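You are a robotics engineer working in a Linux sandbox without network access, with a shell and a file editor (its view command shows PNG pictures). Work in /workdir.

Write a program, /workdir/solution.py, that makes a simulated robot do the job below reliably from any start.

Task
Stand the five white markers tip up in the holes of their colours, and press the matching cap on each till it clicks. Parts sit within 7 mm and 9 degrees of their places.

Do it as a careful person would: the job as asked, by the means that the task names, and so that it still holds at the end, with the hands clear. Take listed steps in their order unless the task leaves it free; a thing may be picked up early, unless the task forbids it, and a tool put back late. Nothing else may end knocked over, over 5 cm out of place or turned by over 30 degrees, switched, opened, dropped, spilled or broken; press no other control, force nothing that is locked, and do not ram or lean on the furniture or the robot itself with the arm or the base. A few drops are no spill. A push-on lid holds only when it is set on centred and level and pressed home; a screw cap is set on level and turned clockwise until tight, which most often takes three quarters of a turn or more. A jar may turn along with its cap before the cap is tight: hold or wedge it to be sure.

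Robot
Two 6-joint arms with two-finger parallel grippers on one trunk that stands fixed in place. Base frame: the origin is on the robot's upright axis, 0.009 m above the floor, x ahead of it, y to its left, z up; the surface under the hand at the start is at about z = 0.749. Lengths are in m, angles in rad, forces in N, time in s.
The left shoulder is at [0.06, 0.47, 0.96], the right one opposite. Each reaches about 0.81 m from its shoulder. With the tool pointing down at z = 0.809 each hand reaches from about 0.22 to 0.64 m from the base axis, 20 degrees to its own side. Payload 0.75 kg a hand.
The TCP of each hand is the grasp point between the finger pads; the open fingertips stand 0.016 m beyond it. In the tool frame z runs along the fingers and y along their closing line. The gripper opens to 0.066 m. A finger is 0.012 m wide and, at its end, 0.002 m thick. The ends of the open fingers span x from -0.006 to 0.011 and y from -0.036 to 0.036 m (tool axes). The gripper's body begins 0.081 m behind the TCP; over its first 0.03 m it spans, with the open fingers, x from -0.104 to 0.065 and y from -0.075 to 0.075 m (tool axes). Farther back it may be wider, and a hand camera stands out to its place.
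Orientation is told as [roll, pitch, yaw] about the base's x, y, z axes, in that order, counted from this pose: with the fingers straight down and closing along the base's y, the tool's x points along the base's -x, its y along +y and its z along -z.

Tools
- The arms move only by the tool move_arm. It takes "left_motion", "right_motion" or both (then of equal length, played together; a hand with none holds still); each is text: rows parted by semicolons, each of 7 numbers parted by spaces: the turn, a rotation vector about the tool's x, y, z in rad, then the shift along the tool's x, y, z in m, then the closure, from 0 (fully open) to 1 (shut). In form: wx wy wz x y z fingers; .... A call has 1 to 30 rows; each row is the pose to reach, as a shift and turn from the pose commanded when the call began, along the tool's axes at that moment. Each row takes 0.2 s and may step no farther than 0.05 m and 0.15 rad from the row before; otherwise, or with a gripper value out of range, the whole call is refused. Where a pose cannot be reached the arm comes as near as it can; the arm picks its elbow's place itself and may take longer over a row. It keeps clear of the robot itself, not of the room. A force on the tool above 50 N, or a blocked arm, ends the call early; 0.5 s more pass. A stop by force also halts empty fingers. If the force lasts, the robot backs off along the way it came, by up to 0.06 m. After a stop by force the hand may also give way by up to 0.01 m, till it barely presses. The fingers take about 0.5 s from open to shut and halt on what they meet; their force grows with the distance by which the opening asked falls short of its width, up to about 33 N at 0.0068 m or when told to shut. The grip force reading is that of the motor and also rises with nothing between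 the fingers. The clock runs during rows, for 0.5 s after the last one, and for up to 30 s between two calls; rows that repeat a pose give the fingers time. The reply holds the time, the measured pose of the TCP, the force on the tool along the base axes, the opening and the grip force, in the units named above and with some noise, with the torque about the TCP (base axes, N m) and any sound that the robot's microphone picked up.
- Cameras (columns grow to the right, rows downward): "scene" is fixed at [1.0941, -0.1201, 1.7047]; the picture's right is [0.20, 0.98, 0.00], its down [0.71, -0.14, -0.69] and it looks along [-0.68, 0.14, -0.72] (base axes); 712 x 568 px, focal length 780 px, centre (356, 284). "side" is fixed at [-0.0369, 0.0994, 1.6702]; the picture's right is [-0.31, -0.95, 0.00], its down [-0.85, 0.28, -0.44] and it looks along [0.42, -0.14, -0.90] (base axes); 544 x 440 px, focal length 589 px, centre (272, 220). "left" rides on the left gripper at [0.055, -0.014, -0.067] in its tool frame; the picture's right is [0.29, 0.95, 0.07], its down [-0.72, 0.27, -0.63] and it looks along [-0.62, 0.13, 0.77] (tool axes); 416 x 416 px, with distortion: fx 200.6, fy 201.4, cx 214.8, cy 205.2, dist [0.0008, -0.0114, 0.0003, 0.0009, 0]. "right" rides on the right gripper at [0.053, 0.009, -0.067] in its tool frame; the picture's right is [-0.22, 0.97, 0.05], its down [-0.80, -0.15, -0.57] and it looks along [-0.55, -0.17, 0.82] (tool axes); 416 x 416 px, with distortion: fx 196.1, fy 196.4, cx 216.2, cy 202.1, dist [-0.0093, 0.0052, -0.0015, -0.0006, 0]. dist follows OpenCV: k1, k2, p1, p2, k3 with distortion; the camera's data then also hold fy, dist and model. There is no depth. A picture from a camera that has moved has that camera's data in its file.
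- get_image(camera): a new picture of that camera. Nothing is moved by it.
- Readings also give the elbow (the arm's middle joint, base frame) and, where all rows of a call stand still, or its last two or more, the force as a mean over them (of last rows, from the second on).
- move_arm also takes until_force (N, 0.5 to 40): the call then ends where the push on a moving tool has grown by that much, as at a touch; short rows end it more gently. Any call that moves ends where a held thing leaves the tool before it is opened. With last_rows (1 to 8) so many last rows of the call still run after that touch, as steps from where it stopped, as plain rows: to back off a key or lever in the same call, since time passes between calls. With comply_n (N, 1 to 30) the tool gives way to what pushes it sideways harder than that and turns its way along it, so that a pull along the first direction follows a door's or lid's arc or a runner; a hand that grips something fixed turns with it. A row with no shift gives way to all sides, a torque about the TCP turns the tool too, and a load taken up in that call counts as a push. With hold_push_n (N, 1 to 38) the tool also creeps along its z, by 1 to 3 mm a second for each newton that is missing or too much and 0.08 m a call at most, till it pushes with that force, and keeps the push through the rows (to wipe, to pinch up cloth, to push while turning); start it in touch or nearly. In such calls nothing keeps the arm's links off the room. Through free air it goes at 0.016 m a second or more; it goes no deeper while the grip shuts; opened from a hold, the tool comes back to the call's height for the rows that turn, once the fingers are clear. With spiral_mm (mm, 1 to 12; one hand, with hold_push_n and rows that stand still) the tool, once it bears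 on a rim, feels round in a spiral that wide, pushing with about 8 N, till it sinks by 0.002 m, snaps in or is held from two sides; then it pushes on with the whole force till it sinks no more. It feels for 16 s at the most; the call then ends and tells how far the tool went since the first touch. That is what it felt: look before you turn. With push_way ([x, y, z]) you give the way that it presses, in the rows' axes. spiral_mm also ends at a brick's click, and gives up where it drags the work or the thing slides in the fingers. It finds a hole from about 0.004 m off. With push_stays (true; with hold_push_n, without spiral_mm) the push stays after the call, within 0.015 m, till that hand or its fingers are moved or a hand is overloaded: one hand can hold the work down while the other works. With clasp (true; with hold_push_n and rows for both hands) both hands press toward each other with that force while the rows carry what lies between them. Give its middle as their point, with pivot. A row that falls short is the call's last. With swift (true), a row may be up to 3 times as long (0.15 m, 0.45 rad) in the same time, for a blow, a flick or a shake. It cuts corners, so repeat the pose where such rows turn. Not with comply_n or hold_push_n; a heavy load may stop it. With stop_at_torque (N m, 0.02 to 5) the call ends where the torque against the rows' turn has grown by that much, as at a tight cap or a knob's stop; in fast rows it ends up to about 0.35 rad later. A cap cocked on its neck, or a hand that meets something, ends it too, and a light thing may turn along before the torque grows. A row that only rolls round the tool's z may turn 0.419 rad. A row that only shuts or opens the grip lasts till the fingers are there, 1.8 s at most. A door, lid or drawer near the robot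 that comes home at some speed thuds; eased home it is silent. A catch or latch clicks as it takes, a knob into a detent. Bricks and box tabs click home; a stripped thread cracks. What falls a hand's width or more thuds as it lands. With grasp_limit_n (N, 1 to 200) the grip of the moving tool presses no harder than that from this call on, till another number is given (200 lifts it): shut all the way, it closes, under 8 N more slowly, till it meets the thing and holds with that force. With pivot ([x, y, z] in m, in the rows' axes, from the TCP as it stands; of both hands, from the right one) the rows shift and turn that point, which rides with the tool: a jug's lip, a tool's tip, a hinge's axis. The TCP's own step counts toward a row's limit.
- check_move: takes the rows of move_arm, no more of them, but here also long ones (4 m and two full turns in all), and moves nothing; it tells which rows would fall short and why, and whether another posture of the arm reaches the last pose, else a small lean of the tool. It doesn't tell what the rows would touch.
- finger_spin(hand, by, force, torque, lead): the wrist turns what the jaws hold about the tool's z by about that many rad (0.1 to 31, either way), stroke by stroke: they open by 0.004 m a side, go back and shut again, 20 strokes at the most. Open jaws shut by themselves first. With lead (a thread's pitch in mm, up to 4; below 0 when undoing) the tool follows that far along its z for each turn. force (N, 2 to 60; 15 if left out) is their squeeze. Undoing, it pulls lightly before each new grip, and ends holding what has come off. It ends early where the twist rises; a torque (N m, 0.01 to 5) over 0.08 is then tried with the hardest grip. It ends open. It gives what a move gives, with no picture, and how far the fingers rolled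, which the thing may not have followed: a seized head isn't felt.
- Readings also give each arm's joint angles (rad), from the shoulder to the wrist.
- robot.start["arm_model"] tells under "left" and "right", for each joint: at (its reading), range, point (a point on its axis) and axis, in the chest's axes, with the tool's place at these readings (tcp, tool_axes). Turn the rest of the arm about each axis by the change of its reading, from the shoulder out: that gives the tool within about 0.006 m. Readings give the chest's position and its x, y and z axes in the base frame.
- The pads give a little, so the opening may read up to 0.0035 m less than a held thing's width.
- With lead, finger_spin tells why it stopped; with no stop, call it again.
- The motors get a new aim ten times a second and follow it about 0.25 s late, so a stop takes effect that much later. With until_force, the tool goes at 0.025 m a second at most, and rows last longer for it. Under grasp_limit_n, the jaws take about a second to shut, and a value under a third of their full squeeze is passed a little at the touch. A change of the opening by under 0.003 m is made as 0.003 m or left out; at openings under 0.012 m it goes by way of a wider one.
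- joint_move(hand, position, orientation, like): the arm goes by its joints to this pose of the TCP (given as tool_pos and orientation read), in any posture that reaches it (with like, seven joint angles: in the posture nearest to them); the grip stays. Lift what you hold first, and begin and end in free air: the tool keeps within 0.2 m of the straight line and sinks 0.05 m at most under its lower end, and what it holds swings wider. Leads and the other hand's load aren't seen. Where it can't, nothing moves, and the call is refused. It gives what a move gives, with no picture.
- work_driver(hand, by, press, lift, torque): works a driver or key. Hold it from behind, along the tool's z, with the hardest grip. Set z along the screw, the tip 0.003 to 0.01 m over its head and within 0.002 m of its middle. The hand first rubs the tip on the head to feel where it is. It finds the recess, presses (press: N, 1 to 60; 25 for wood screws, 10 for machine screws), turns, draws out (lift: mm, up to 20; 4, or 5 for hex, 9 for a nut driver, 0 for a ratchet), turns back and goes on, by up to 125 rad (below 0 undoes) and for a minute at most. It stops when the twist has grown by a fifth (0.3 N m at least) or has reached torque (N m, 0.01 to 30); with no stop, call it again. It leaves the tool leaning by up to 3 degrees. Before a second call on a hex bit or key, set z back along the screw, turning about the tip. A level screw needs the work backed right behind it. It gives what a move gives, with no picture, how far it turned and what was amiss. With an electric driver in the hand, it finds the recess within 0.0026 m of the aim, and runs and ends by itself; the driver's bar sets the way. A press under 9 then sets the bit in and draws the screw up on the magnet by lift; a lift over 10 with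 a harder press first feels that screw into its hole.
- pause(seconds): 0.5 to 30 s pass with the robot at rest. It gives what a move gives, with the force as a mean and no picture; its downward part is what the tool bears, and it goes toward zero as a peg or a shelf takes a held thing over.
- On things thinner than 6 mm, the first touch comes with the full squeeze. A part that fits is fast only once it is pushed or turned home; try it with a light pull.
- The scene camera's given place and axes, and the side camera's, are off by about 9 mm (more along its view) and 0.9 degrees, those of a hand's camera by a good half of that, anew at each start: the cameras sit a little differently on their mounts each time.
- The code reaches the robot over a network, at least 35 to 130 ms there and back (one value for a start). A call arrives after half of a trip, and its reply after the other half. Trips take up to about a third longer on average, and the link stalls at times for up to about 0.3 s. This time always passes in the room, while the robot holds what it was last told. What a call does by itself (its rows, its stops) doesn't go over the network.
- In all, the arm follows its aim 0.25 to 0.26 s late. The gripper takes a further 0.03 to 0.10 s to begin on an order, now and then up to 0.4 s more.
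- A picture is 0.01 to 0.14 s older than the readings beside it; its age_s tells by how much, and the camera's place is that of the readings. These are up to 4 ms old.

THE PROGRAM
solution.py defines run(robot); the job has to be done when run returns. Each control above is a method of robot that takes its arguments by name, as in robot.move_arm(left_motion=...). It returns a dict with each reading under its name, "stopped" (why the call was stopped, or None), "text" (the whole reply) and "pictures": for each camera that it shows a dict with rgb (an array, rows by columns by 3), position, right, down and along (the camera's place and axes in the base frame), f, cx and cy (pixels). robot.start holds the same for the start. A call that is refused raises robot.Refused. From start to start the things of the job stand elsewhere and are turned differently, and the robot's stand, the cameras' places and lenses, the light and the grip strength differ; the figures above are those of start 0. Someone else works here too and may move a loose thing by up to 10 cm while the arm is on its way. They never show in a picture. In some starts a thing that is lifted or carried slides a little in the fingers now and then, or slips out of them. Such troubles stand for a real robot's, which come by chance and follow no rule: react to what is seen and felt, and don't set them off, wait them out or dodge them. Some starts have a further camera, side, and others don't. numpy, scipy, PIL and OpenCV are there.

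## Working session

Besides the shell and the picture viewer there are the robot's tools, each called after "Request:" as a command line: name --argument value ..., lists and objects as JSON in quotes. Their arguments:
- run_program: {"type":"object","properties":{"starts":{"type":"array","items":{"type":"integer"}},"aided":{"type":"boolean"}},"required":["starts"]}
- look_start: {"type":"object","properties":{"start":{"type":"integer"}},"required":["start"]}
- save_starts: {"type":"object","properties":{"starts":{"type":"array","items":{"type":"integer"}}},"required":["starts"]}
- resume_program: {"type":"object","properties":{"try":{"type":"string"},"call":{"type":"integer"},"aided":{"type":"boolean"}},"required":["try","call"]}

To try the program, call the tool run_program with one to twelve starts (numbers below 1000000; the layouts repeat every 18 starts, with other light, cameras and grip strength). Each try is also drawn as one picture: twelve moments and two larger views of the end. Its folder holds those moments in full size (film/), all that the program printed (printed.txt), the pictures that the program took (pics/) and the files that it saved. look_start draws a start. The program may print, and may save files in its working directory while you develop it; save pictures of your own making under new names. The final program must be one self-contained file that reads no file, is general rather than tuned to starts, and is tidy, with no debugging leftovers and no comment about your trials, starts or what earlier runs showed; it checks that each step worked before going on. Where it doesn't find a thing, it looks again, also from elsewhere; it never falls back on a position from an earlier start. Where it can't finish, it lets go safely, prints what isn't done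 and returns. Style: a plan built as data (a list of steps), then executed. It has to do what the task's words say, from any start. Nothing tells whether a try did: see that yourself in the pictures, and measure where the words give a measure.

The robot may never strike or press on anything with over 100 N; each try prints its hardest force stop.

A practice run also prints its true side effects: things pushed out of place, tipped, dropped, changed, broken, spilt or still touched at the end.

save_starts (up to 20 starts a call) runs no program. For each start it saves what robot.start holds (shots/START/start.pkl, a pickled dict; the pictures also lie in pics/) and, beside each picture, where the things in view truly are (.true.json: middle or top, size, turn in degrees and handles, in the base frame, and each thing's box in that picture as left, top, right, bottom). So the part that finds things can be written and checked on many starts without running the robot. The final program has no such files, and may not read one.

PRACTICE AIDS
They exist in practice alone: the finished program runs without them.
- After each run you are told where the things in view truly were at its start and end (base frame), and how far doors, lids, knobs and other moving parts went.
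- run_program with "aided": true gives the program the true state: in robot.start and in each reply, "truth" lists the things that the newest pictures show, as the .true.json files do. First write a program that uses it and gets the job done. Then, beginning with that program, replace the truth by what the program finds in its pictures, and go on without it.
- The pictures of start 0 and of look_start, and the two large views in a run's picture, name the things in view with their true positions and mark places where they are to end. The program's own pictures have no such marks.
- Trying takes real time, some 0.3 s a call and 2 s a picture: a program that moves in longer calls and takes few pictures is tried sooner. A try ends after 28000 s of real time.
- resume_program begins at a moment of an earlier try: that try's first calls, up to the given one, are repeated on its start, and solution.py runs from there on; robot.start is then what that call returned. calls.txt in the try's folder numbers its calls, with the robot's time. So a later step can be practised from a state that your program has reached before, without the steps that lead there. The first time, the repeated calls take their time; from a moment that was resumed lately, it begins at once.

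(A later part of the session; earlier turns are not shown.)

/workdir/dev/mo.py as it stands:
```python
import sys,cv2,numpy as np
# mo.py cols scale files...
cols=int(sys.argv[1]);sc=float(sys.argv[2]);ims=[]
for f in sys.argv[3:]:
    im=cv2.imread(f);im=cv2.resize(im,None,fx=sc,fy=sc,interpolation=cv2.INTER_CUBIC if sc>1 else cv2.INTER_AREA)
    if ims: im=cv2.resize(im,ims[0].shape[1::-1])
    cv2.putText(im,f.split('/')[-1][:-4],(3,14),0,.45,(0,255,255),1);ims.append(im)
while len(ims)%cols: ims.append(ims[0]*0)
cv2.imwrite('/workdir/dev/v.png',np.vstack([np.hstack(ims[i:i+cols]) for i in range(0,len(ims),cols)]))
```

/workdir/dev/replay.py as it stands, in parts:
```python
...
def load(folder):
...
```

Request:
run_program --starts '[116,117,110,108,122,123,124,125]'

```text
start 116: the program ran to its end; ended at 738 s after 566 calls; force stops 0; side effects: none; picture: runs/017_start116/film.png
truly, at the start (base frame, m): marker stand middle [0.451, -0.152, 0.784], turned -92.0 degrees; red brush marker middle [0.44, -0.013, 0.768], turned 84.0 degrees; orange brush marker middle [0.404, 0.106, 0.768], turned -64.0 degrees; green brush marker middle [0.4, -0.353, 0.768], turned -105.0 degrees; blue brush marker middle [0.346, -0.109, 0.768], turned 162.0 degrees; purple brush marker middle [0.396, -0.298, 0.768], turned 93.0 degrees; red marker cap middle [0.304, 0.061, 0.768], turned -155.0 degrees; orange marker cap middle [0.315, -0.264, 0.768], turned 145.0 degrees; green marker cap middle [0.308, -0.2, 0.768], turned 18.0 degrees; blue marker cap middle [0.383, -0.217, 0.768], turned -97.0 degrees; purple marker cap middle [0.398, -0.141, 0.768], turned -91.0 degrees; sky blue brush end cap middle [0.563, 0.264, 0.768], turned -7.0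 degrees; flower print scrap middle [0.617, 0.077, 0.763], turned -158.0 degrees; slate grey brush end cap middle [0.613, 0.255, 0.768], turned 0.0 degrees; sky blue marker middle [0.569, 0.307, 0.768], turned -7.0 degrees; trial print card middle [0.666, 0.123, 0.763], turned -22.0 degrees
truly, at the end (base frame, m): marker stand middle [0.449, -0.153, 0.784], turned -91.0 degrees; red brush marker middle [0.451, -0.075, 0.832], turned -105.0 degrees; orange brush marker middle [0.45, -0.114, 0.832], turned -91.0 degrees; green brush marker middle [0.45, -0.153, 0.832], turned -92.0 degrees; blue brush marker middle [0.45, -0.192, 0.832], turned -90.0 degrees; purple brush marker middle [0.448, -0.23, 0.832], turned -90.0 degrees; red marker cap middle [0.451, -0.075, 0.883], turned -170.0 degrees; orange marker cap middle [0.45, -0.114, 0.883], turned -168.0 degrees; green marker cap middle [0.45, -0.153, 0.883], turned 180.0 degrees; blue marker cap middle [0.45, -0.192, 0.883], turned -179.0 degrees; purple marker cap middle [0.448, -0.23, 0.883], turned 180.0 degrees; white thumb nut middle [0.281, -0.648, 0.789], turned -40.0 degrees; cassette middle [0.454, -0.591, 0.769], turned -145.0 degrees; runner cover middle [0.283, -0.65, 0.777], turned -40.0 degrees; refill middle [0.279, -0.647, 0.772], turned -40.0 degrees; purple runner middle [0.283, -0.65, 0.778], turned -40.0 degrees
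All five markers stand in their holes, capped.

start 117: the program ran to its end; ended at 696 s after 528 calls; force stops 0; side effects: none; picture: runs/017_start117/film.png
truly, at the start (base frame, m): marker stand middle [0.47, 0.188, 0.788], turned -82.0 degrees; red brush marker middle [0.41, -0.025, 0.772], turned 82.0 degrees; orange brush marker middle [0.406, 0.014, 0.772], turned -92.0 degrees; green brush marker middle [0.397, 0.354, 0.772], turned -79.0 degrees; blue brush marker middle [0.395, 0.411, 0.772], turned -76.0 degrees; purple brush marker middle [0.339, 0.197, 0.772], turned -31.0 degrees; red marker cap middle [0.371, -0.091, 0.772], turned 63.0 degrees; orange marker cap middle [0.283, 0.331, 0.772], turned 33.0 degrees; green marker cap middle [0.351, 0.084, 0.772], turned -103.0 degrees; blue marker cap middle [0.399, 0.222, 0.772], turned -105.0 degrees; purple marker cap middle [0.412, 0.08, 0.772], turned 111.0 degrees; white thumb nut middle [0.422, -0.265, 0.794], turned -123.0 degrees; runner cover middle [0.42, -0.267, 0.781], turned -123.0 degrees; refill middle [0.423, -0.263, 0.776], turned -123.0 degrees; purple runner middle [0.42, -0.267, 0.783], turned -123.0 degrees; flower print scrap middle [0.597, 0.43, 0.767], turned -148.0 degrees
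truly, at the end (base frame, m): marker stand middle [0.469, 0.189, 0.788], turned -82.0 degrees; red brush marker middle [0.458, 0.266, 0.836], turned -81.0 degrees; orange brush marker middle [0.463, 0.227, 0.836], turned -78.0 degrees; green brush marker middle [0.469, 0.19, 0.836], turned -84.0 degrees; blue brush marker middle [0.475, 0.151, 0.836], turned -81.0 degrees; purple brush marker middle [0.48, 0.112, 0.836], turned -84.0 degrees; red marker cap middle [0.458, 0.266, 0.887], turned -171.0 degrees; orange marker cap middle [0.463, 0.227, 0.887], turned 166.0 degrees; green marker cap middle [0.469, 0.19, 0.887], turned -176.0 degrees; blue marker cap middle [0.475, 0.151, 0.887], turned -177.0 degrees; purple marker cap middle [0.48, 0.112, 0.887], turned -171.0 degrees; white thumb nut middle [0.422, -0.265, 0.794], turned -123.0 degrees; runner cover middle [0.42, -0.267, 0.781], turned -123.0 degrees; refill middle [0.423, -0.263, 0.776], turned -123.0 degrees; purple runner middle [0.42, -0.267, 0.783], turned -123.0 degrees; sky blue brush end cap middle [0.513, 0.605, 0.772], turned 2.0 degrees
truly, parts that move: tape runner roller turns from 0 (shut) to 360 (open) degrees: 0 at the start, 0 to 0 on the way, 0 at the end
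All five markers stand in their holes, capped.

start 110: the program ran to its end; ended at 610 s after 458 calls; force stops 0; side effects: none; picture: runs/017_start110/film.png
truly, at the start (base frame, m): marker stand middle [0.4, 0.188, 0.781], turned -84.0 degrees; red brush marker middle [0.359, 0.041, 0.765], turned -85.0 degrees; orange brush marker middle [0.368, -0.01, 0.765], turned 82.0 degrees; green brush marker middle [0.214, 0.258, 0.765], turned 8.0 degrees; blue brush marker middle [0.341, 0.423, 0.765], turned -99.0 degrees; purple brush marker middle [0.328, 0.324, 0.765], turned -70.0 degrees; red marker cap middle [0.269, 0.099, 0.765], turned -90.0 degrees; orange marker cap middle [0.312, -0.056, 0.765], turned -35.0 degrees; green marker cap middle [0.333, 0.223, 0.765], turned -54.0 degrees; blue marker cap middle [0.229, 0.147, 0.765], turned 159.0 degrees; purple marker cap middle [0.283, 0.202, 0.765], turned 10.0 degrees; flower print scrap middle [0.507, 0.466, 0.76], turned -147.0 degrees; cassette middle [0.39, -0.213, 0.766], turned -22.0 degrees; light yellow fine end cap middle [0.565, 0.463, 0.768], turned -137.0 degrees; sky blue brush end cap middle [0.418, 0.638, 0.765], turned 4.0 degrees; trial print card middle [0.546, 0.521, 0.76], turned -11.0 degrees
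truly, at the end (base frame, m): marker stand middle [0.399, 0.188, 0.781], turned -84.0 degrees; red brush marker middle [0.391, 0.267, 0.83], turned -80.0 degrees; orange brush marker middle [0.396, 0.227, 0.83], turned -83.0 degrees; green brush marker middle [0.4, 0.188, 0.83], turned -86.0 degrees; blue brush marker middle [0.404, 0.148, 0.83], turned -85.0 degrees; purple brush marker middle [0.408, 0.109, 0.83], turned -84.0 degrees; red marker cap middle [0.391, 0.267, 0.882], turned -148.0 degrees; orange marker cap middle [0.396, 0.227, 0.882], turned -124.0 degrees; green marker cap middle [0.4, 0.188, 0.882], turned -162.0 degrees; blue marker cap middle [0.404, 0.148, 0.882], turned 172.0 degrees; purple marker cap middle [0.408, 0.109, 0.882], turned -166.0 degrees; white thumb nut middle [0.326, -0.319, 0.787], turned -37.0 degrees; runner cover middle [0.328, -0.32, 0.774], turned -37.0 degrees; refill middle [0.324, -0.318, 0.769], turned -37.0 degrees; purple runner middle [0.328, -0.32, 0.776], turned -37.0 degrees; flower print scrap middle [0.507, 0.466, 0.76], turned -147.0 degrees
truly, parts that move: tape runner roller turns from 0 (shut) to 360 (open) degrees: -0 at the start, -0 to -0 on the way, -0 at the end
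All five markers stand in their holes, capped.

start 108: the program ran to its end; ended at 753 s after 554 calls; force stops 0; side effects: none; picture: runs/017_start108/film.png
truly, at the start (base frame, m): marker stand middle [0.422, 0.051, 0.773], turned -91.0 degrees; red brush marker middle [0.396, 0.197, 0.757], turned 95.0 degrees; orange brush marker middle [0.375, -0.184, 0.757], turned 72.0 degrees; green brush marker middle [0.348, 0.244, 0.757], turned -75.0 degrees; blue brush marker middle [0.322, 0.007, 0.757], turned 23.0 degrees; purple brush marker middle [0.416, -0.089, 0.757], turned 90.0 degrees; red marker cap middle [0.489, -0.133, 0.757], turned -6.0 degrees; orange marker cap middle [0.338, 0.281, 0.757], turned 30.0 degrees; green marker cap middle [0.281, -0.03, 0.757], turned 123.0 degrees; blue marker cap middle [0.448, 0.27, 0.757], turned -73.0 degrees; purple marker cap middle [0.483, 0.083, 0.757], turned -79.0 degrees; white thumb nut middle [0.388, -0.387, 0.778], turned -80.0 degrees; runner cover middle [0.388, -0.389, 0.765], turned -80.0 degrees; refill middle [0.388, -0.385, 0.761], turned -80.0 degrees; purple runner middle [0.388, -0.389, 0.767], turned -80.0 degrees; cassette middle [0.487, -0.378, 0.758], turned -88.0 degrees
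truly, at the end (base frame, m): marker stand middle [0.423, 0.051, 0.773], turned -91.0 degrees; red brush marker middle [0.409, 0.213, 0.757], turned 94.0 degrees; orange brush marker middle [0.424, 0.091, 0.821], turned -71.0 degrees; green brush marker middle [0.423, 0.051, 0.821], turned -91.0 degrees; blue brush marker middle [0.422, 0.012, 0.821], turned -95.0 degrees; purple brush marker middle [0.421, -0.027, 0.821], turned -89.0 degrees; red marker cap middle [0.489, -0.133, 0.757], turned -6.0 degrees; orange marker cap middle [0.424, 0.091, 0.873], turned -163.0 degrees; green marker cap middle [0.423, 0.051, 0.873], turned -169.0 degrees; blue marker cap middle [0.422, 0.012, 0.873], turned -166.0 degrees; purple marker cap middle [0.421, -0.027, 0.873], turned 178.0 degrees; white thumb nut middle [0.388, -0.387, 0.778], turned -80.0 degrees; runner cover middle [0.388, -0.389, 0.765], turned -80.0 degrees; refill middle [0.388, -0.385, 0.761], turned -80.0 degrees; purple runner middle [0.388, -0.389, 0.767], turned -80.0 degrees; cassette middle [0.487, -0.378, 0.758], turned -88.0 degrees
Trying to stand the red marker in its hole: the red hole is not where it was.
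Trying to stand the red marker in its hole: the red hole is not where it was.
Trying to stand the red marker in its hole: the red hole is not where it was.
Trying to stand the red marker in its hole: the red hole is not where it was.
Trying to stand the red marker in its hole: the red hole is not where it was.
Trying to stand the red marker in its hole: the red hole is not where it was.
Trying to put the red cap on: the red marker does not stand.
Trying to put the red cap on: the red marker does not stand.
Trying to put the red cap on: the red marker does not stand.
Trying to put the red cap on: the red marker does not stand.
Trying to put the red cap on: the red marker does not stand.
Trying to put the red cap on: the red marker does not stand.
Not in place: red marker, red cap.

start 122: the program ran to its end; ended at 914 s after 663 calls; force stops 0; side effects: none; picture: runs/017_start122/film.png
truly, at the start (base frame, m): marker stand middle [0.424, 0.137, 0.778], turned 84.0 degrees; red brush marker middle [0.445, -0.02, 0.763], turned -91.0 degrees; orange brush marker middle [0.435, 0.346, 0.763], turned -105.0 degrees; green brush marker middle [0.342, 0.13, 0.763], turned 175.0 degrees; blue brush marker middle [0.442, 0.267, 0.763], turned -88.0 degrees; purple brush marker middle [0.417, -0.063, 0.763], turned -95.0 degrees; red marker cap middle [0.518, -0.143, 0.763], turned 120.0 degrees; orange marker cap middle [0.334, 0.343, 0.763], turned -98.0 degrees; green marker cap middle [0.431, 0.444, 0.763], turned -86.0 degrees; blue marker cap middle [0.53, -0.068, 0.763], turned -90.0 degrees; purple marker cap middle [0.326, 0.259, 0.763], turned -159.0 degrees; flower print scrap middle [0.641, 0.389, 0.758], turned -152.0 degrees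; sky blue brush end cap middle [0.57, 0.571, 0.763], turned -2.0 degrees; white thumb nut middle [0.386, -0.332, 0.784], turned -94.0 degrees; slate grey brush end cap middle [0.62, 0.567, 0.763], turned 5.0 degrees; sky blue marker middle [0.571, 0.613, 0.763], turned -2.0 degrees
truly, at the end (base frame, m): marker stand middle [0.424, 0.137, 0.778], turned 84.0 degrees; red brush marker middle [0.416, 0.061, 0.825], turned -85.0 degrees; orange brush marker middle [0.42, 0.099, 0.825], turned -96.0 degrees; green brush marker middle [0.424, 0.137, 0.825], turned -96.0 degrees; blue brush marker middle [0.429, 0.175, 0.825], turned -96.0 degrees; purple brush marker middle [0.432, 0.211, 0.825], turned -92.0 degrees; red marker cap middle [0.416, 0.061, 0.875], turned -176.0 degrees; orange marker cap middle [0.42, 0.099, 0.875], turned 174.0 degrees; green marker cap middle [0.424, 0.137, 0.875], turned 170.0 degrees; blue marker cap middle [0.429, 0.175, 0.875], turned 150.0 degrees; purple marker cap middle [0.352, 0.276, 0.764], turned 148.0 degrees; white thumb nut middle [0.386, -0.332, 0.784], turned -94.0 degrees; runner cover middle [0.386, -0.334, 0.771], turned -94.0 degrees; refill middle [0.386, -0.33, 0.767], turned -94.0 degrees; purple runner middle [0.386, -0.334, 0.773], turned -94.0 degrees; cassette middle [0.521, -0.345, 0.764], turned -50.0 degrees
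Trying to put the purple cap on: the left arm fell short (stopped in row 1 (left hand): the held thing left the tool; the commanded pose is now the measured one).
Trying to put the purple cap on: the purple cap is no longer where it was.
Trying to put the green cap on: the green cap is no longer where it was.
Trying to put the purple cap on: the purple cap is no longer where it was.
Trying to put the purple cap on: the purple cap is no longer where it was.
Trying to put the purple cap on: the purple cap is no longer where it was.
Trying to put the purple cap on: the purple cap does not go over the tip.
Not in place: purple cap.

start 123: the program ran to its end; ended at 722 s after 520 calls; force stops 0; side effects: none; picture: runs/017_start123/film.png
truly, at the start (base frame, m): marker stand middle [0.43, 0.049, 0.786], turned -89.0 degrees; red brush marker middle [0.371, -0.222, 0.77], turned 97.0 degrees; orange brush marker middle [0.315, 0.147, 0.77], turned -102.0 degrees; green brush marker middle [0.371, 0.238, 0.77], turned 71.0 degrees; blue brush marker middle [0.303, -0.104, 0.77], turned 85.0 degrees; purple brush marker middle [0.312, -0.014, 0.77], turned -11.0 degrees; red marker cap middle [0.455, 0.201, 0.77], turned -100.0 degrees; orange marker cap middle [0.416, -0.115, 0.77], turned 105.0 degrees; green marker cap middle [0.324, -0.167, 0.77], turned 176.0 degrees; blue marker cap middle [0.428, 0.313, 0.77], turned 126.0 degrees; purple marker cap middle [0.262, -0.01, 0.77], turned 38.0 degrees; white thumb nut middle [0.284, -0.396, 0.79], turned -39.0 degrees; flower print scrap middle [0.582, 0.267, 0.764], turned -156.0 degrees; runner cover middle [0.286, -0.397, 0.778], turned -39.0 degrees; refill middle [0.282, -0.395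, 0.773], turned -39.0 degrees; clear tape runner middle [0.634, -0.209, 0.776], turned -93.0 degrees
truly, at the end (base frame, m): marker stand middle [0.429, 0.05, 0.786], turned -89.0 degrees; red brush marker middle [0.429, 0.128, 0.834], turned -58.0 degrees; orange brush marker middle [0.429, 0.089, 0.834], turned -82.0 degrees; green brush marker middle [0.429, 0.051, 0.834], turned -91.0 degrees; blue brush marker middle [0.43, 0.011, 0.834], turned -89.0 degrees; purple brush marker middle [0.431, -0.028, 0.834], turned -90.0 degrees; red marker cap middle [0.429, 0.128, 0.885], turned -179.0 degrees; orange marker cap middle [0.429, 0.089, 0.885], turned -147.0 degrees; green marker cap middle [0.429, 0.051, 0.885], turned -167.0 degrees; blue marker cap middle [0.43, 0.011, 0.885], turned -146.0 degrees; purple marker cap middle [0.431, -0.028, 0.885], turned 155.0 degrees; white thumb nut middle [0.284, -0.396, 0.79], turned -39.0 degrees; runner cover middle [0.286, -0.397, 0.778], turned -39.0 degrees; refill middle [0.282, -0.395, 0.773], turned -39.0 degrees; purple runner middle [0.286, -0.397, 0.779], turned -39.0 degrees; cassette middle [0.416, -0.5, 0.771], turned -43.0 degrees
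truly, parts that move: tape runner roller turns from 0 (shut) to 360 (open) degrees: 0 at the start, 0 to 0 on the way, 0 at the end
All five markers stand in their holes, capped.

start 124: the program ran to its end; ended at 633 s after 482 calls; force stops 0; side effects: none; picture: runs/017_start124/film.png
truly, at the start (base frame, m): marker stand middle [0.454, 0.049, 0.79], turned -94.0 degrees; red brush marker middle [0.413, 0.199, 0.774], turned -85.0 degrees; orange brush marker middle [0.339, 0.244, 0.774], turned 89.0 degrees; green brush marker middle [0.424, -0.092, 0.774], turned -88.0 degrees; blue brush marker middle [0.425, -0.13, 0.774], turned -89.0 degrees; purple brush marker middle [0.383, 0.093, 0.774], turned -9.0 degrees; red marker cap middle [0.31, -0.084, 0.774], turned 61.0 degrees; orange marker cap middle [0.436, 0.26, 0.774], turned 1.0 degrees; green marker cap middle [0.333, 0.015, 0.774], turned 44.0 degrees; blue marker cap middle [0.285, 0.051, 0.774], turned -45.0 degrees; purple marker cap middle [0.354, -0.211, 0.774], turned -57.0 degrees; white thumb nut middle [0.338, -0.423, 0.798], turned -65.0 degrees; runner cover middle [0.339, -0.425, 0.784], turned -65.0 degrees; flower print scrap middle [0.595, 0.298, 0.769], turned -152.0 degrees; refill middle [0.336, -0.421, 0.779], turned -65.0 degrees; purple runner middle [0.339, -0.425, 0.786], turned -65.0 degrees
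truly, at the end (base frame, m): marker stand middle [0.454, 0.049, 0.79], turned -94.0 degrees; red brush marker middle [0.459, 0.127, 0.838], turned -97.0 degrees; orange brush marker middle [0.457, 0.088, 0.838], turned -92.0 degrees; green brush marker middle [0.454, 0.049, 0.838], turned -86.0 degrees; blue brush marker middle [0.451, 0.011, 0.838], turned -94.0 degrees; purple brush marker middle [0.448, -0.029, 0.838], turned -94.0 degrees; red marker cap middle [0.459, 0.127, 0.889], turned 175.0 degrees; orange marker cap middle [0.457, 0.088, 0.889], turned 171.0 degrees; green marker cap middle [0.454, 0.049, 0.889], turned 148.0 degrees; blue marker cap middle [0.451, 0.011, 0.889], turned 176.0 degrees; purple marker cap middle [0.448, -0.029, 0.889], turned -164.0 degrees; white thumb nut middle [0.338, -0.423, 0.798], turned -65.0 degrees; runner cover middle [0.339, -0.425, 0.784], turned -65.0 degrees; refill middle [0.336, -0.421, 0.779], turned -65.0 degrees; purple runner middle [0.339, -0.425, 0.786], turned -65.0 degrees; cassette middle [0.459, -0.398, 0.775], turned -111.0 degrees
truly, parts that move: tape runner roller turns from 0 (shut) to 360 (open) degrees: 0 at the start, 0 to 0 on the way, 0 at the end
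Trying to put the green cap on: the green cap is no longer where it was.
All five markers stand in their holes, capped.

start 125: the program ran to its end; ended at 678 s after 513 calls; force stops 0; side effects: none; picture: runs/017_start125/film.png
truly, at the start (base frame, m): marker stand middle [0.543, 0.026, 0.773], turned -167.0 degrees; red brush marker middle [0.432, -0.173, 0.756], turned 102.0 degrees; orange brush marker middle [0.447, 0.143, 0.756], turned -91.0 degrees; green brush marker middle [0.378, 0.026, 0.756], turned -173.0 degrees; blue brush marker middle [0.438, -0.105, 0.756], turned 78.0 degrees; purple brush marker middle [0.458, 0.227, 0.756], turned -121.0 degrees; red marker cap middle [0.439, -0.246, 0.756], turned -142.0 degrees; orange marker cap middle [0.349, -0.258, 0.756], turned -37.0 degrees; green marker cap middle [0.356, 0.288, 0.756], turned -117.0 degrees; blue marker cap middle [0.315, 0.084, 0.756], turned 142.0 degrees; purple marker cap middle [0.503, 0.273, 0.756], turned -101.0 degrees; white thumb nut middle [0.35, -0.389, 0.777], turned -84.0 degrees; runner cover middle [0.35, -0.391, 0.765], turned -84.0 degrees; refill middle [0.349, -0.387, 0.76], turned -84.0 degrees; purple runner middle [0.35, -0.391, 0.766], turned -84.0 degrees; flower print scrap middle [0.654, 0.257, 0.751], turned -156.0 degrees
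truly, at the end (base frame, m): marker stand middle [0.543, 0.026, 0.773], turned -168.0 degrees; red brush marker middle [0.617, 0.042, 0.822], turned -156.0 degrees; orange brush marker middle [0.579, 0.034, 0.822], turned -149.0 degrees; green brush marker middle [0.542, 0.025, 0.821], turned -17.0 degrees; blue brush marker middle [0.504, 0.017, 0.82], turned 0.0 degrees; purple brush marker middle [0.467, 0.009, 0.82], turned -166.0 degrees; red marker cap middle [0.616, 0.042, 0.873], turned 147.0 degrees; orange marker cap middle [0.579, 0.035, 0.872], turned -110.0 degrees; green marker cap middle [0.541, 0.025, 0.871], turned 79.0 degrees; blue marker cap middle [0.503, 0.017, 0.871], turned 100.0 degrees; purple marker cap middle [0.466, 0.009, 0.87], turned 102.0 degrees; white thumb nut middle [0.35, -0.389, 0.777], turned -84.0 degrees; runner cover middle [0.35, -0.391, 0.765], turned -84.0 degrees; refill middle [0.349, -0.387, 0.76], turned -84.0 degrees; purple runner middle [0.35, -0.391, 0.766], turned -84.0 degrees; cassette middle [0.515, -0.462, 0.757], turned -132.0 degrees
All five markers stand in their holes, capped.
```

```bash
cd /workdir; python dev/rep.py 017 | grep -v "does not stand"; grep -B3 -m2 "hole is not" runs/017_start108/trace.txt | cut -c1-200; grep -n -E "purple cap|FAILED" runs/017_start122/trace.txt | cut -c1-200 | tail -60
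```

```text
== 017_start108
   120 FAILED stand the red marker in its hole the red hole is not where it was
   141 FAILED stand the red marker in its hole the red hole is not where it was
  slid 236 stand the blue marker [ 0.6 -0.6 -2.   1.8] [0.7 0.8] 3.984
   302 FAILED stand the red marker in its hole the red hole is not where it was
   323 FAILED stand the red marker in its hole the red hole is not where it was
   345 FAILED stand the red marker in its hole the red hole is not where it was
   366 FAILED stand the red marker in its hole the red hole is not where it was
   cal 12 10 probes 00122100000032110000 down 34 34 34 32 snaps 16 16 16 12 cov 1.0 1.0 1.0 1.0 | 236hole0.64 270hole0.68 452coax[10.4  2.5] 532lean0.68
== 017_start110
  slid 133 stand the green marker [-0.1 -0.2 -0.8  2.2] [0.6 0.9] 53.361
  slid 206 stand the purple marker [ 0.4 -0.1 -0.8 -3.3] [0.7 0.8] 11.049
   cal 11 9 probes 1111111111 down 33 34 33 34 33 snaps 16 16 12 16 16 cov 1.0 1.0 1.0 1.0 1.0 |
== 017_start116
  slid 333 put the red cap [ 3.4 -0.2 -3.9 -0.8] [0.7 1. ] 5.426
  slid 463 put the blue cap [ 3.  -0.3 -4.5 -0.1] [0.7 1. ] 3.398
   cal 10 11 probes 8121111121 down 29 34 34 33 33 snaps 12 20 16 16 16 cov 1.0 1.0 1.0 1.0 0.0 1.0 | 327endsr21 352lean0.67 357coax[ 3.3 -0.8]
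== 017_start117
   cal 12 8 probes 1121431111 down 35 35 35 34 34 snaps 16 16 16 16 16 cov 1.0 1.0 1.0 1.0 1.0 | 329coax[13.7  2.7] 430take0.69
== 017_start122
  slid 253 stand the green marker [ 0.1 -0.2 -1.3 -0.3] [0.8 0.9] 3.387
   321 HEARD heard: thud put the purple cap
   321 FAILED put the purple cap on the left arm fell short (stopped in row 1 (left hand): the held thing left the tool; the commanded pose is now the measured one)
   340 FAILED put the purple cap on the purple cap is no longer where it was
   432 FAILED put the green cap on the green cap is no longer where it was
   559 FAILED put the purple cap on the purple cap is no longer where it was
   577 FAILED put the purple cap on the purple cap is no longer where it was
   594 FAILED put the purple cap on the purple cap is no longer where it was
  slid 617 put the purple cap [ 0.7 -1.  -7.6 25.8] [0.4 0.6] 6.154
   656 FAILED put the purple cap on the purple cap does not go over the tip
   cal 13 10 probes 1211100110110004 down 31 34 33 34 34 snaps 16 16 16 16 cov 1.0 1.0 1.0 1.0 | 317grippedF18 331endsp1 333endsp-20 340take0.54 440endsg2 442endsg23 550endsp2 552endsp-21 559take0.40 569endsp2 571endsp-19 574endsp16 577take0.31 587endsp2 589endsp-18 592endsp13 594take0.40 604endsp2 606endsp-17 609take0.65 609endsp18 611take0.60 611endsp22 623load0.58 641load0.59 653coax[-3.  -8.2]
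== 017_start123
  slid 219 stand the blue marker [-6.4  0.2 -0.4 -5.4] [0.4 0.9] 18.987
   cal 11 10 probes 1211111111 down 34 31 34 34 33 snaps 12 16 20 20 16 cov 1.0 1.0 1.0 1.0 1.0 | 242load0.59 390coax[ 3.2 -0.2]
== 017_start124
   335 FAILED put the green cap on the green cap is no longer where it was
   cal 12 10 probes 11122110112 down 32 34 35 34 32 snaps 16 16 16 16 12 cov 1.0 1.0 1.0 1.0 1.0 | 344endsg14 419coax[3.3 0.9]
== 017_start125
  slid 81 stand the red marker [ 1.   0.5 -2.5  1.3] [0.2 1. ] 14.432
  slid 146 stand the orange marker [ 1.3 -0.1 -3.2  2.4] [0.7 0.8] 2.940
   cal 11 11 probes 1221112131 down 31 35 34 35 37 snaps 16 16 20 12 16 cov 1.0 1.0 1.0 1.0 1.0 | 171hole0.56 211hole0.65 361coax[-1.9  3.4] 443lean0.68
115 load 0.014 [ 50.9   0.1  32.3 -24.3] [ 51.3  -0.2  30.9 -23. ] [ 50.9   0.1  32.3 -24.3] [0.83, 0.87] 2.542
120 stand [-0.  0. -0.] [0.95, 1.0]
120 hole [0.8 0.5 0.2] 0.136
120 FAILED stand the red marker in its hole the red hole is not where it was
--
136 load 0.014 [ 49.7   0.2  32.5 -24.5] [ 50.   -0.1  31.2 -23.4] [ 49.7   0.2  32.5 -24.5] [0.82, 0.89] 2.365
141 stand [-0.  0. -0.] [0.96, 1.0]
141 hole [ 1.4  0.5 -0.3] 0.234
141 FAILED stand the red marker in its hole the red hole is not where it was
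30:82 STEP keep the purple cap within reach
124:300 STEP put the purple cap on
126:302 plan purple cap 0.696 left (0.019, 0.15, 0, 0, 0.024) [1.0, 0.85, 0.7, -0.7, -0.59, -0.51] None
127:306 take purple cap [-1.6 -1.1 -0.8] 1.000
128:306 ends purple cap 42.953
129:309 take purple cap [-1.  -0.1 -1.1] 1.000
130:309 ends purple cap 49.443
134:321 FAILED put the purple cap on the left arm fell short (stopped in row 1 (left hand): the held thing left the tool; the commanded pose is now the measured one)
135:322 STEP put the purple cap on
138:327 identify purple cap [0.95]
139:331 identify purple cap [0.94]
140:331 ends purple cap 1.051
141:333 ends purple cap -20.193
142:333 plan purple cap 1.000 left (0.019, 0.42, 0, 0, 0.024) [1.0, 0.85, 0.7, -0.7, -0.59, -0.51] None
143:336 take purple cap [-2.5 -4.9  0.4] 0.804
144:336 ends purple cap 30.317
145:340 take purple cap [-0.2 -0.2  0.6] 0.545
146:340 FAILED put the purple cap on the purple cap is no longer where it was
201:432 FAILED put the green cap on the green cap is no longer where it was
264:541 STEP put the purple cap on
267:546 identify purple cap [0.94]
268:550 identify purple cap [0.92]
269:550 ends purple cap 1.904
270:552 ends purple cap -20.574
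271:552 plan purple cap 1.000 left (0.019, 0.42, 0, 0, 0.024) [1.0, 0.85, 0.7, -0.7, -0.59, -0.51] None
272:555 take purple cap [-3.1 -4.5  0.2] 0.745
273:555 ends purple cap 30.950
274:559 take purple cap [-0.3  0.1  0.8] 0.403
275:559 FAILED put the purple cap on the purple cap is no longer where it was
276:560 STEP put the purple cap on
279:565 identify purple cap [0.95]
280:569 identify purple cap [0.93]
281:569 ends purple cap 1.632
282:571 ends purple cap -18.528
283:571 plan purple cap 1.000 left (0.019, 0.42, 0, 0, 0.024) [1.0, 0.85, 0.7, -0.7, -0.59, -0.51] None
284:574 take purple cap [-2.4 -4.9  0.3] 0.761
285:574 ends purple cap 16.118
286:577 take purple cap [-0.8  0.6  0.9] 0.312
287:577 FAILED put the purple cap on the purple cap is no longer where it was
288:578 STEP put the purple cap on
291:583 identify purple cap [0.93]
292:587 identify purple cap [0.93]
293:587 ends purple cap 1.756
294:589 ends purple cap -17.974
295:589 plan purple cap 1.000 left (0.019, 0.42, 0, 0, 0.024) [1.0, 0.85, 0.7, -0.7, -0.59, -0.51] None
296:592 take purple cap [-2.7 -6.4  0.3] 0.795
297:592 ends purple cap 13.186
298:594 take purple cap [-0.5  0.3  0.7] 0.408
299:594 FAILED put the purple cap on the purple cap is no longer where it was
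300:595 STEP put the purple cap on
303:600 identify purple cap [0.94]
304:604 identify purple cap [0.92]
305:604 ends purple cap 2.385
306:606 ends purple cap -17.451
307:606 plan purple cap 1.000 left (0.019, 0.42, 0, 0, 0.024) [1.0, 0.85, 0.7, -0.7, -0.59, -0.51] None
308:609 take purple cap [-1.7 -5.3  0.3] 0.655
309:609 ends purple cap 18.475
310:611 take purple cap [-0.1 -0.3  1. ] 0.603
311:611 ends purple cap 21.588
338:656 FAILED put the purple cap on the purple cap does not go over the tip
```

```bash
cd /workdir && cat > dev/pic.py <<'E'
import sys
from replay import *
S,L=load('/workdir/runs/'+sys.argv[1]);print(*[L[int(n)-1][2]['file'] for n in sys.argv[2:]])
E
rm -f dev/v.png; R=runs/017_start122; python dev/mo.py 4 0.55 $R/d0333_purple_cap.jpg $R/d0336_purple_cap.jpg $R/d0340_purple_cap.jpg $R/d0617_purple_cap.jpg $(cd dev; python pic.py 017_start108 118 452; python pic.py 017_start117 329; python pic.py 017_start122 653); awk '$1>=440 && $1<=475' runs/017_start108/trace.txt | cut -c1-200;  awk '$1>=318 && $1<=350' runs/017_start117/trace.txt | cut -c1-200
```

```text
440 load 0.015 [20.3 -0.1 12.7 -6.1] [20.7 -0.  12.2 -7.2] [20.3 -0.1 12.7 -6.1] [0.97, 0.96] 0.717
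445 stand [-0. -0.  0.] [0.82, 0.87]
445 load 0.014 [20.3 -0.1 12.7 -6.1] [ 20.3  -0.1  13.9 -12.5] [20.3 -0.1 12.7 -6.1] [0.62, 0.78] 2.278
445 lean [  0.1  -0.2 -38.6] [ 0.6 -0.1 57.3] [0.94]
447 load 0.014 [19.9 -0.1 12.6 -6.1] [ 20.3  -0.2  14.  -12.8] [19.9 -0.1 12.6 -6.1] [0.74, 0.78] 2.052
447 lean [  0.1  -0.6 -39.3] [ 2.9  0.3 57.2] [0.96, 0.84]
449 probe [-0.3  0.8 -4.6] [-1.4 -3.9  2.4]
450 over 11.223 [1.2 1.2 1.2]
451 over 18.232 [-1.5 -5.3  4.5]
452 coax [ 10.4   2.5 109.6]
455 load 0.014 [19.7 -0.  12.6 -6.1] [ 20.5  -0.   13.4 -11.6] [19.7 -0.  12.6 -6.1] [0.75, 0.78] 2.555
455 lean [ -0.1  -0.2 -39. ] [ 1.6  0.1 57.3] [0.95]
457 load 0.014 [19.7 -0.1 12.5 -6.1] [ 20.4  -0.1  13.5 -11.7] [19.7 -0.1 12.5 -6.1] [0.78, 0.84] 2.424
457 lean [  0.1  -0.3 -38.8] [ 0.9  0.1 57.3] [0.92, 0.9]
459 probe [-0.4 -0.7 -7.7] [ 0.  -1.3  1.2]
460 over 10.577 [-1.  -5.3  2.1]
461 over 18.460 [-1.5 -5.3  4.6]
462 coax [ -0.2   0.8 109.9]
463 STEP press the green cap till it clicks
465 covered 1.000
467 press 4 [ 0.  -0.3 -0.2] [-1.8 -4.1  5.8]
468 press 8 [ 0.   0.4 -0.3] [-0.7 -3.8 10.7]
469 press 12 [-0.4  0.6 -0.5] [-0.4 -3.5 14.8]
470 HEARD heard: snap
470 press 16 [-0.5  0.3 -1.5] [-0.2 -0.9 18.7]
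473 STEP put the blue cap on
475 stand [ 0. -0.  0.] [0.82, 0.89]
475 plan blue cap 0.850 left (0.019, 0.3, 0, 0, 0.024) [1.0, 0.85, 0.72, 1.0, 0.85, 0.72] None
319 probe [ 2.6 -2.5  0.5] [-2.6  3.3  6.8]
322 load 0.014 [ 19.8   0.1  19.1 -25.4] [ 20.7  -0.1  17.5 -23.2] [ 19.8   0.1  19.1 -25.4] [0.93, 0.94] 0.757
322 lean [ -0.    0.4 -39.9] [ 1.7  0.1 57.3] [0.83]
324 load 0.014 [ 19.8   0.1  19.1 -25.4] [ 20.8  -0.2  17.3 -23.1] [ 19.8   0.1  19.1 -25.4] [0.98, 0.99] 0.810
324 lean [  0.3  -0.4 -42. ] [ 4.5  1.1 57.1] [0.84, 0.94]
326 probe [-0.2 -0.7 -5.9] [-2.   0.8  0.3]
327 over 11.667 [ 0.3 -0.7  1.6]
328 over 17.226 [0.7 0.  7. ]
329 coax [ 13.7   2.7 106.4]
332 load 0.014 [ 19.8   0.1  19.  -25.4] [ 20.5  -0.1  17.7 -23.7] [ 19.8   0.1  19.  -25.4] [0.89, 0.9] 0.603
332 lean [ -0.3   0.4 -42.1] [ 4.1  0.5 57.2] [0.89]
334 load 0.014 [ 19.8   0.1  19.  -25.4] [ 20.6  -0.1  17.7 -23.6] [ 19.8   0.1  19.  -25.4] [0.94, 0.95] 0.628
334 lean [  0.2  -0.2 -39.9] [ 1.6  0.3 57.3] [0.83, 0.98]
338 probe [ 0.1 -1.7 -4.3] [-2.4  1.7  1.6]
339 over 11.391 [-0.2 -0.7  2. ]
340 over 19.292 [ 1.8 -0.6  4.5]
341 coax [  1.9   1.1 107.5]
342 STEP press the red cap till it clicks
344 covered 1.000
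346 press 4 [ 0.4  0.4 -0.4] [0.5 1.  7.9]
347 press 8 [ 0.3  0.6 -0.6] [-0.4  0.5 13.4]
348 press 12 [ 0.4  0.4 -0.7] [-0.4 -0.2 14.8]
349 HEARD heard: snap
349 press 16 [-0.1  0.5 -1.7] [-0.1  2.1 20. ]
```

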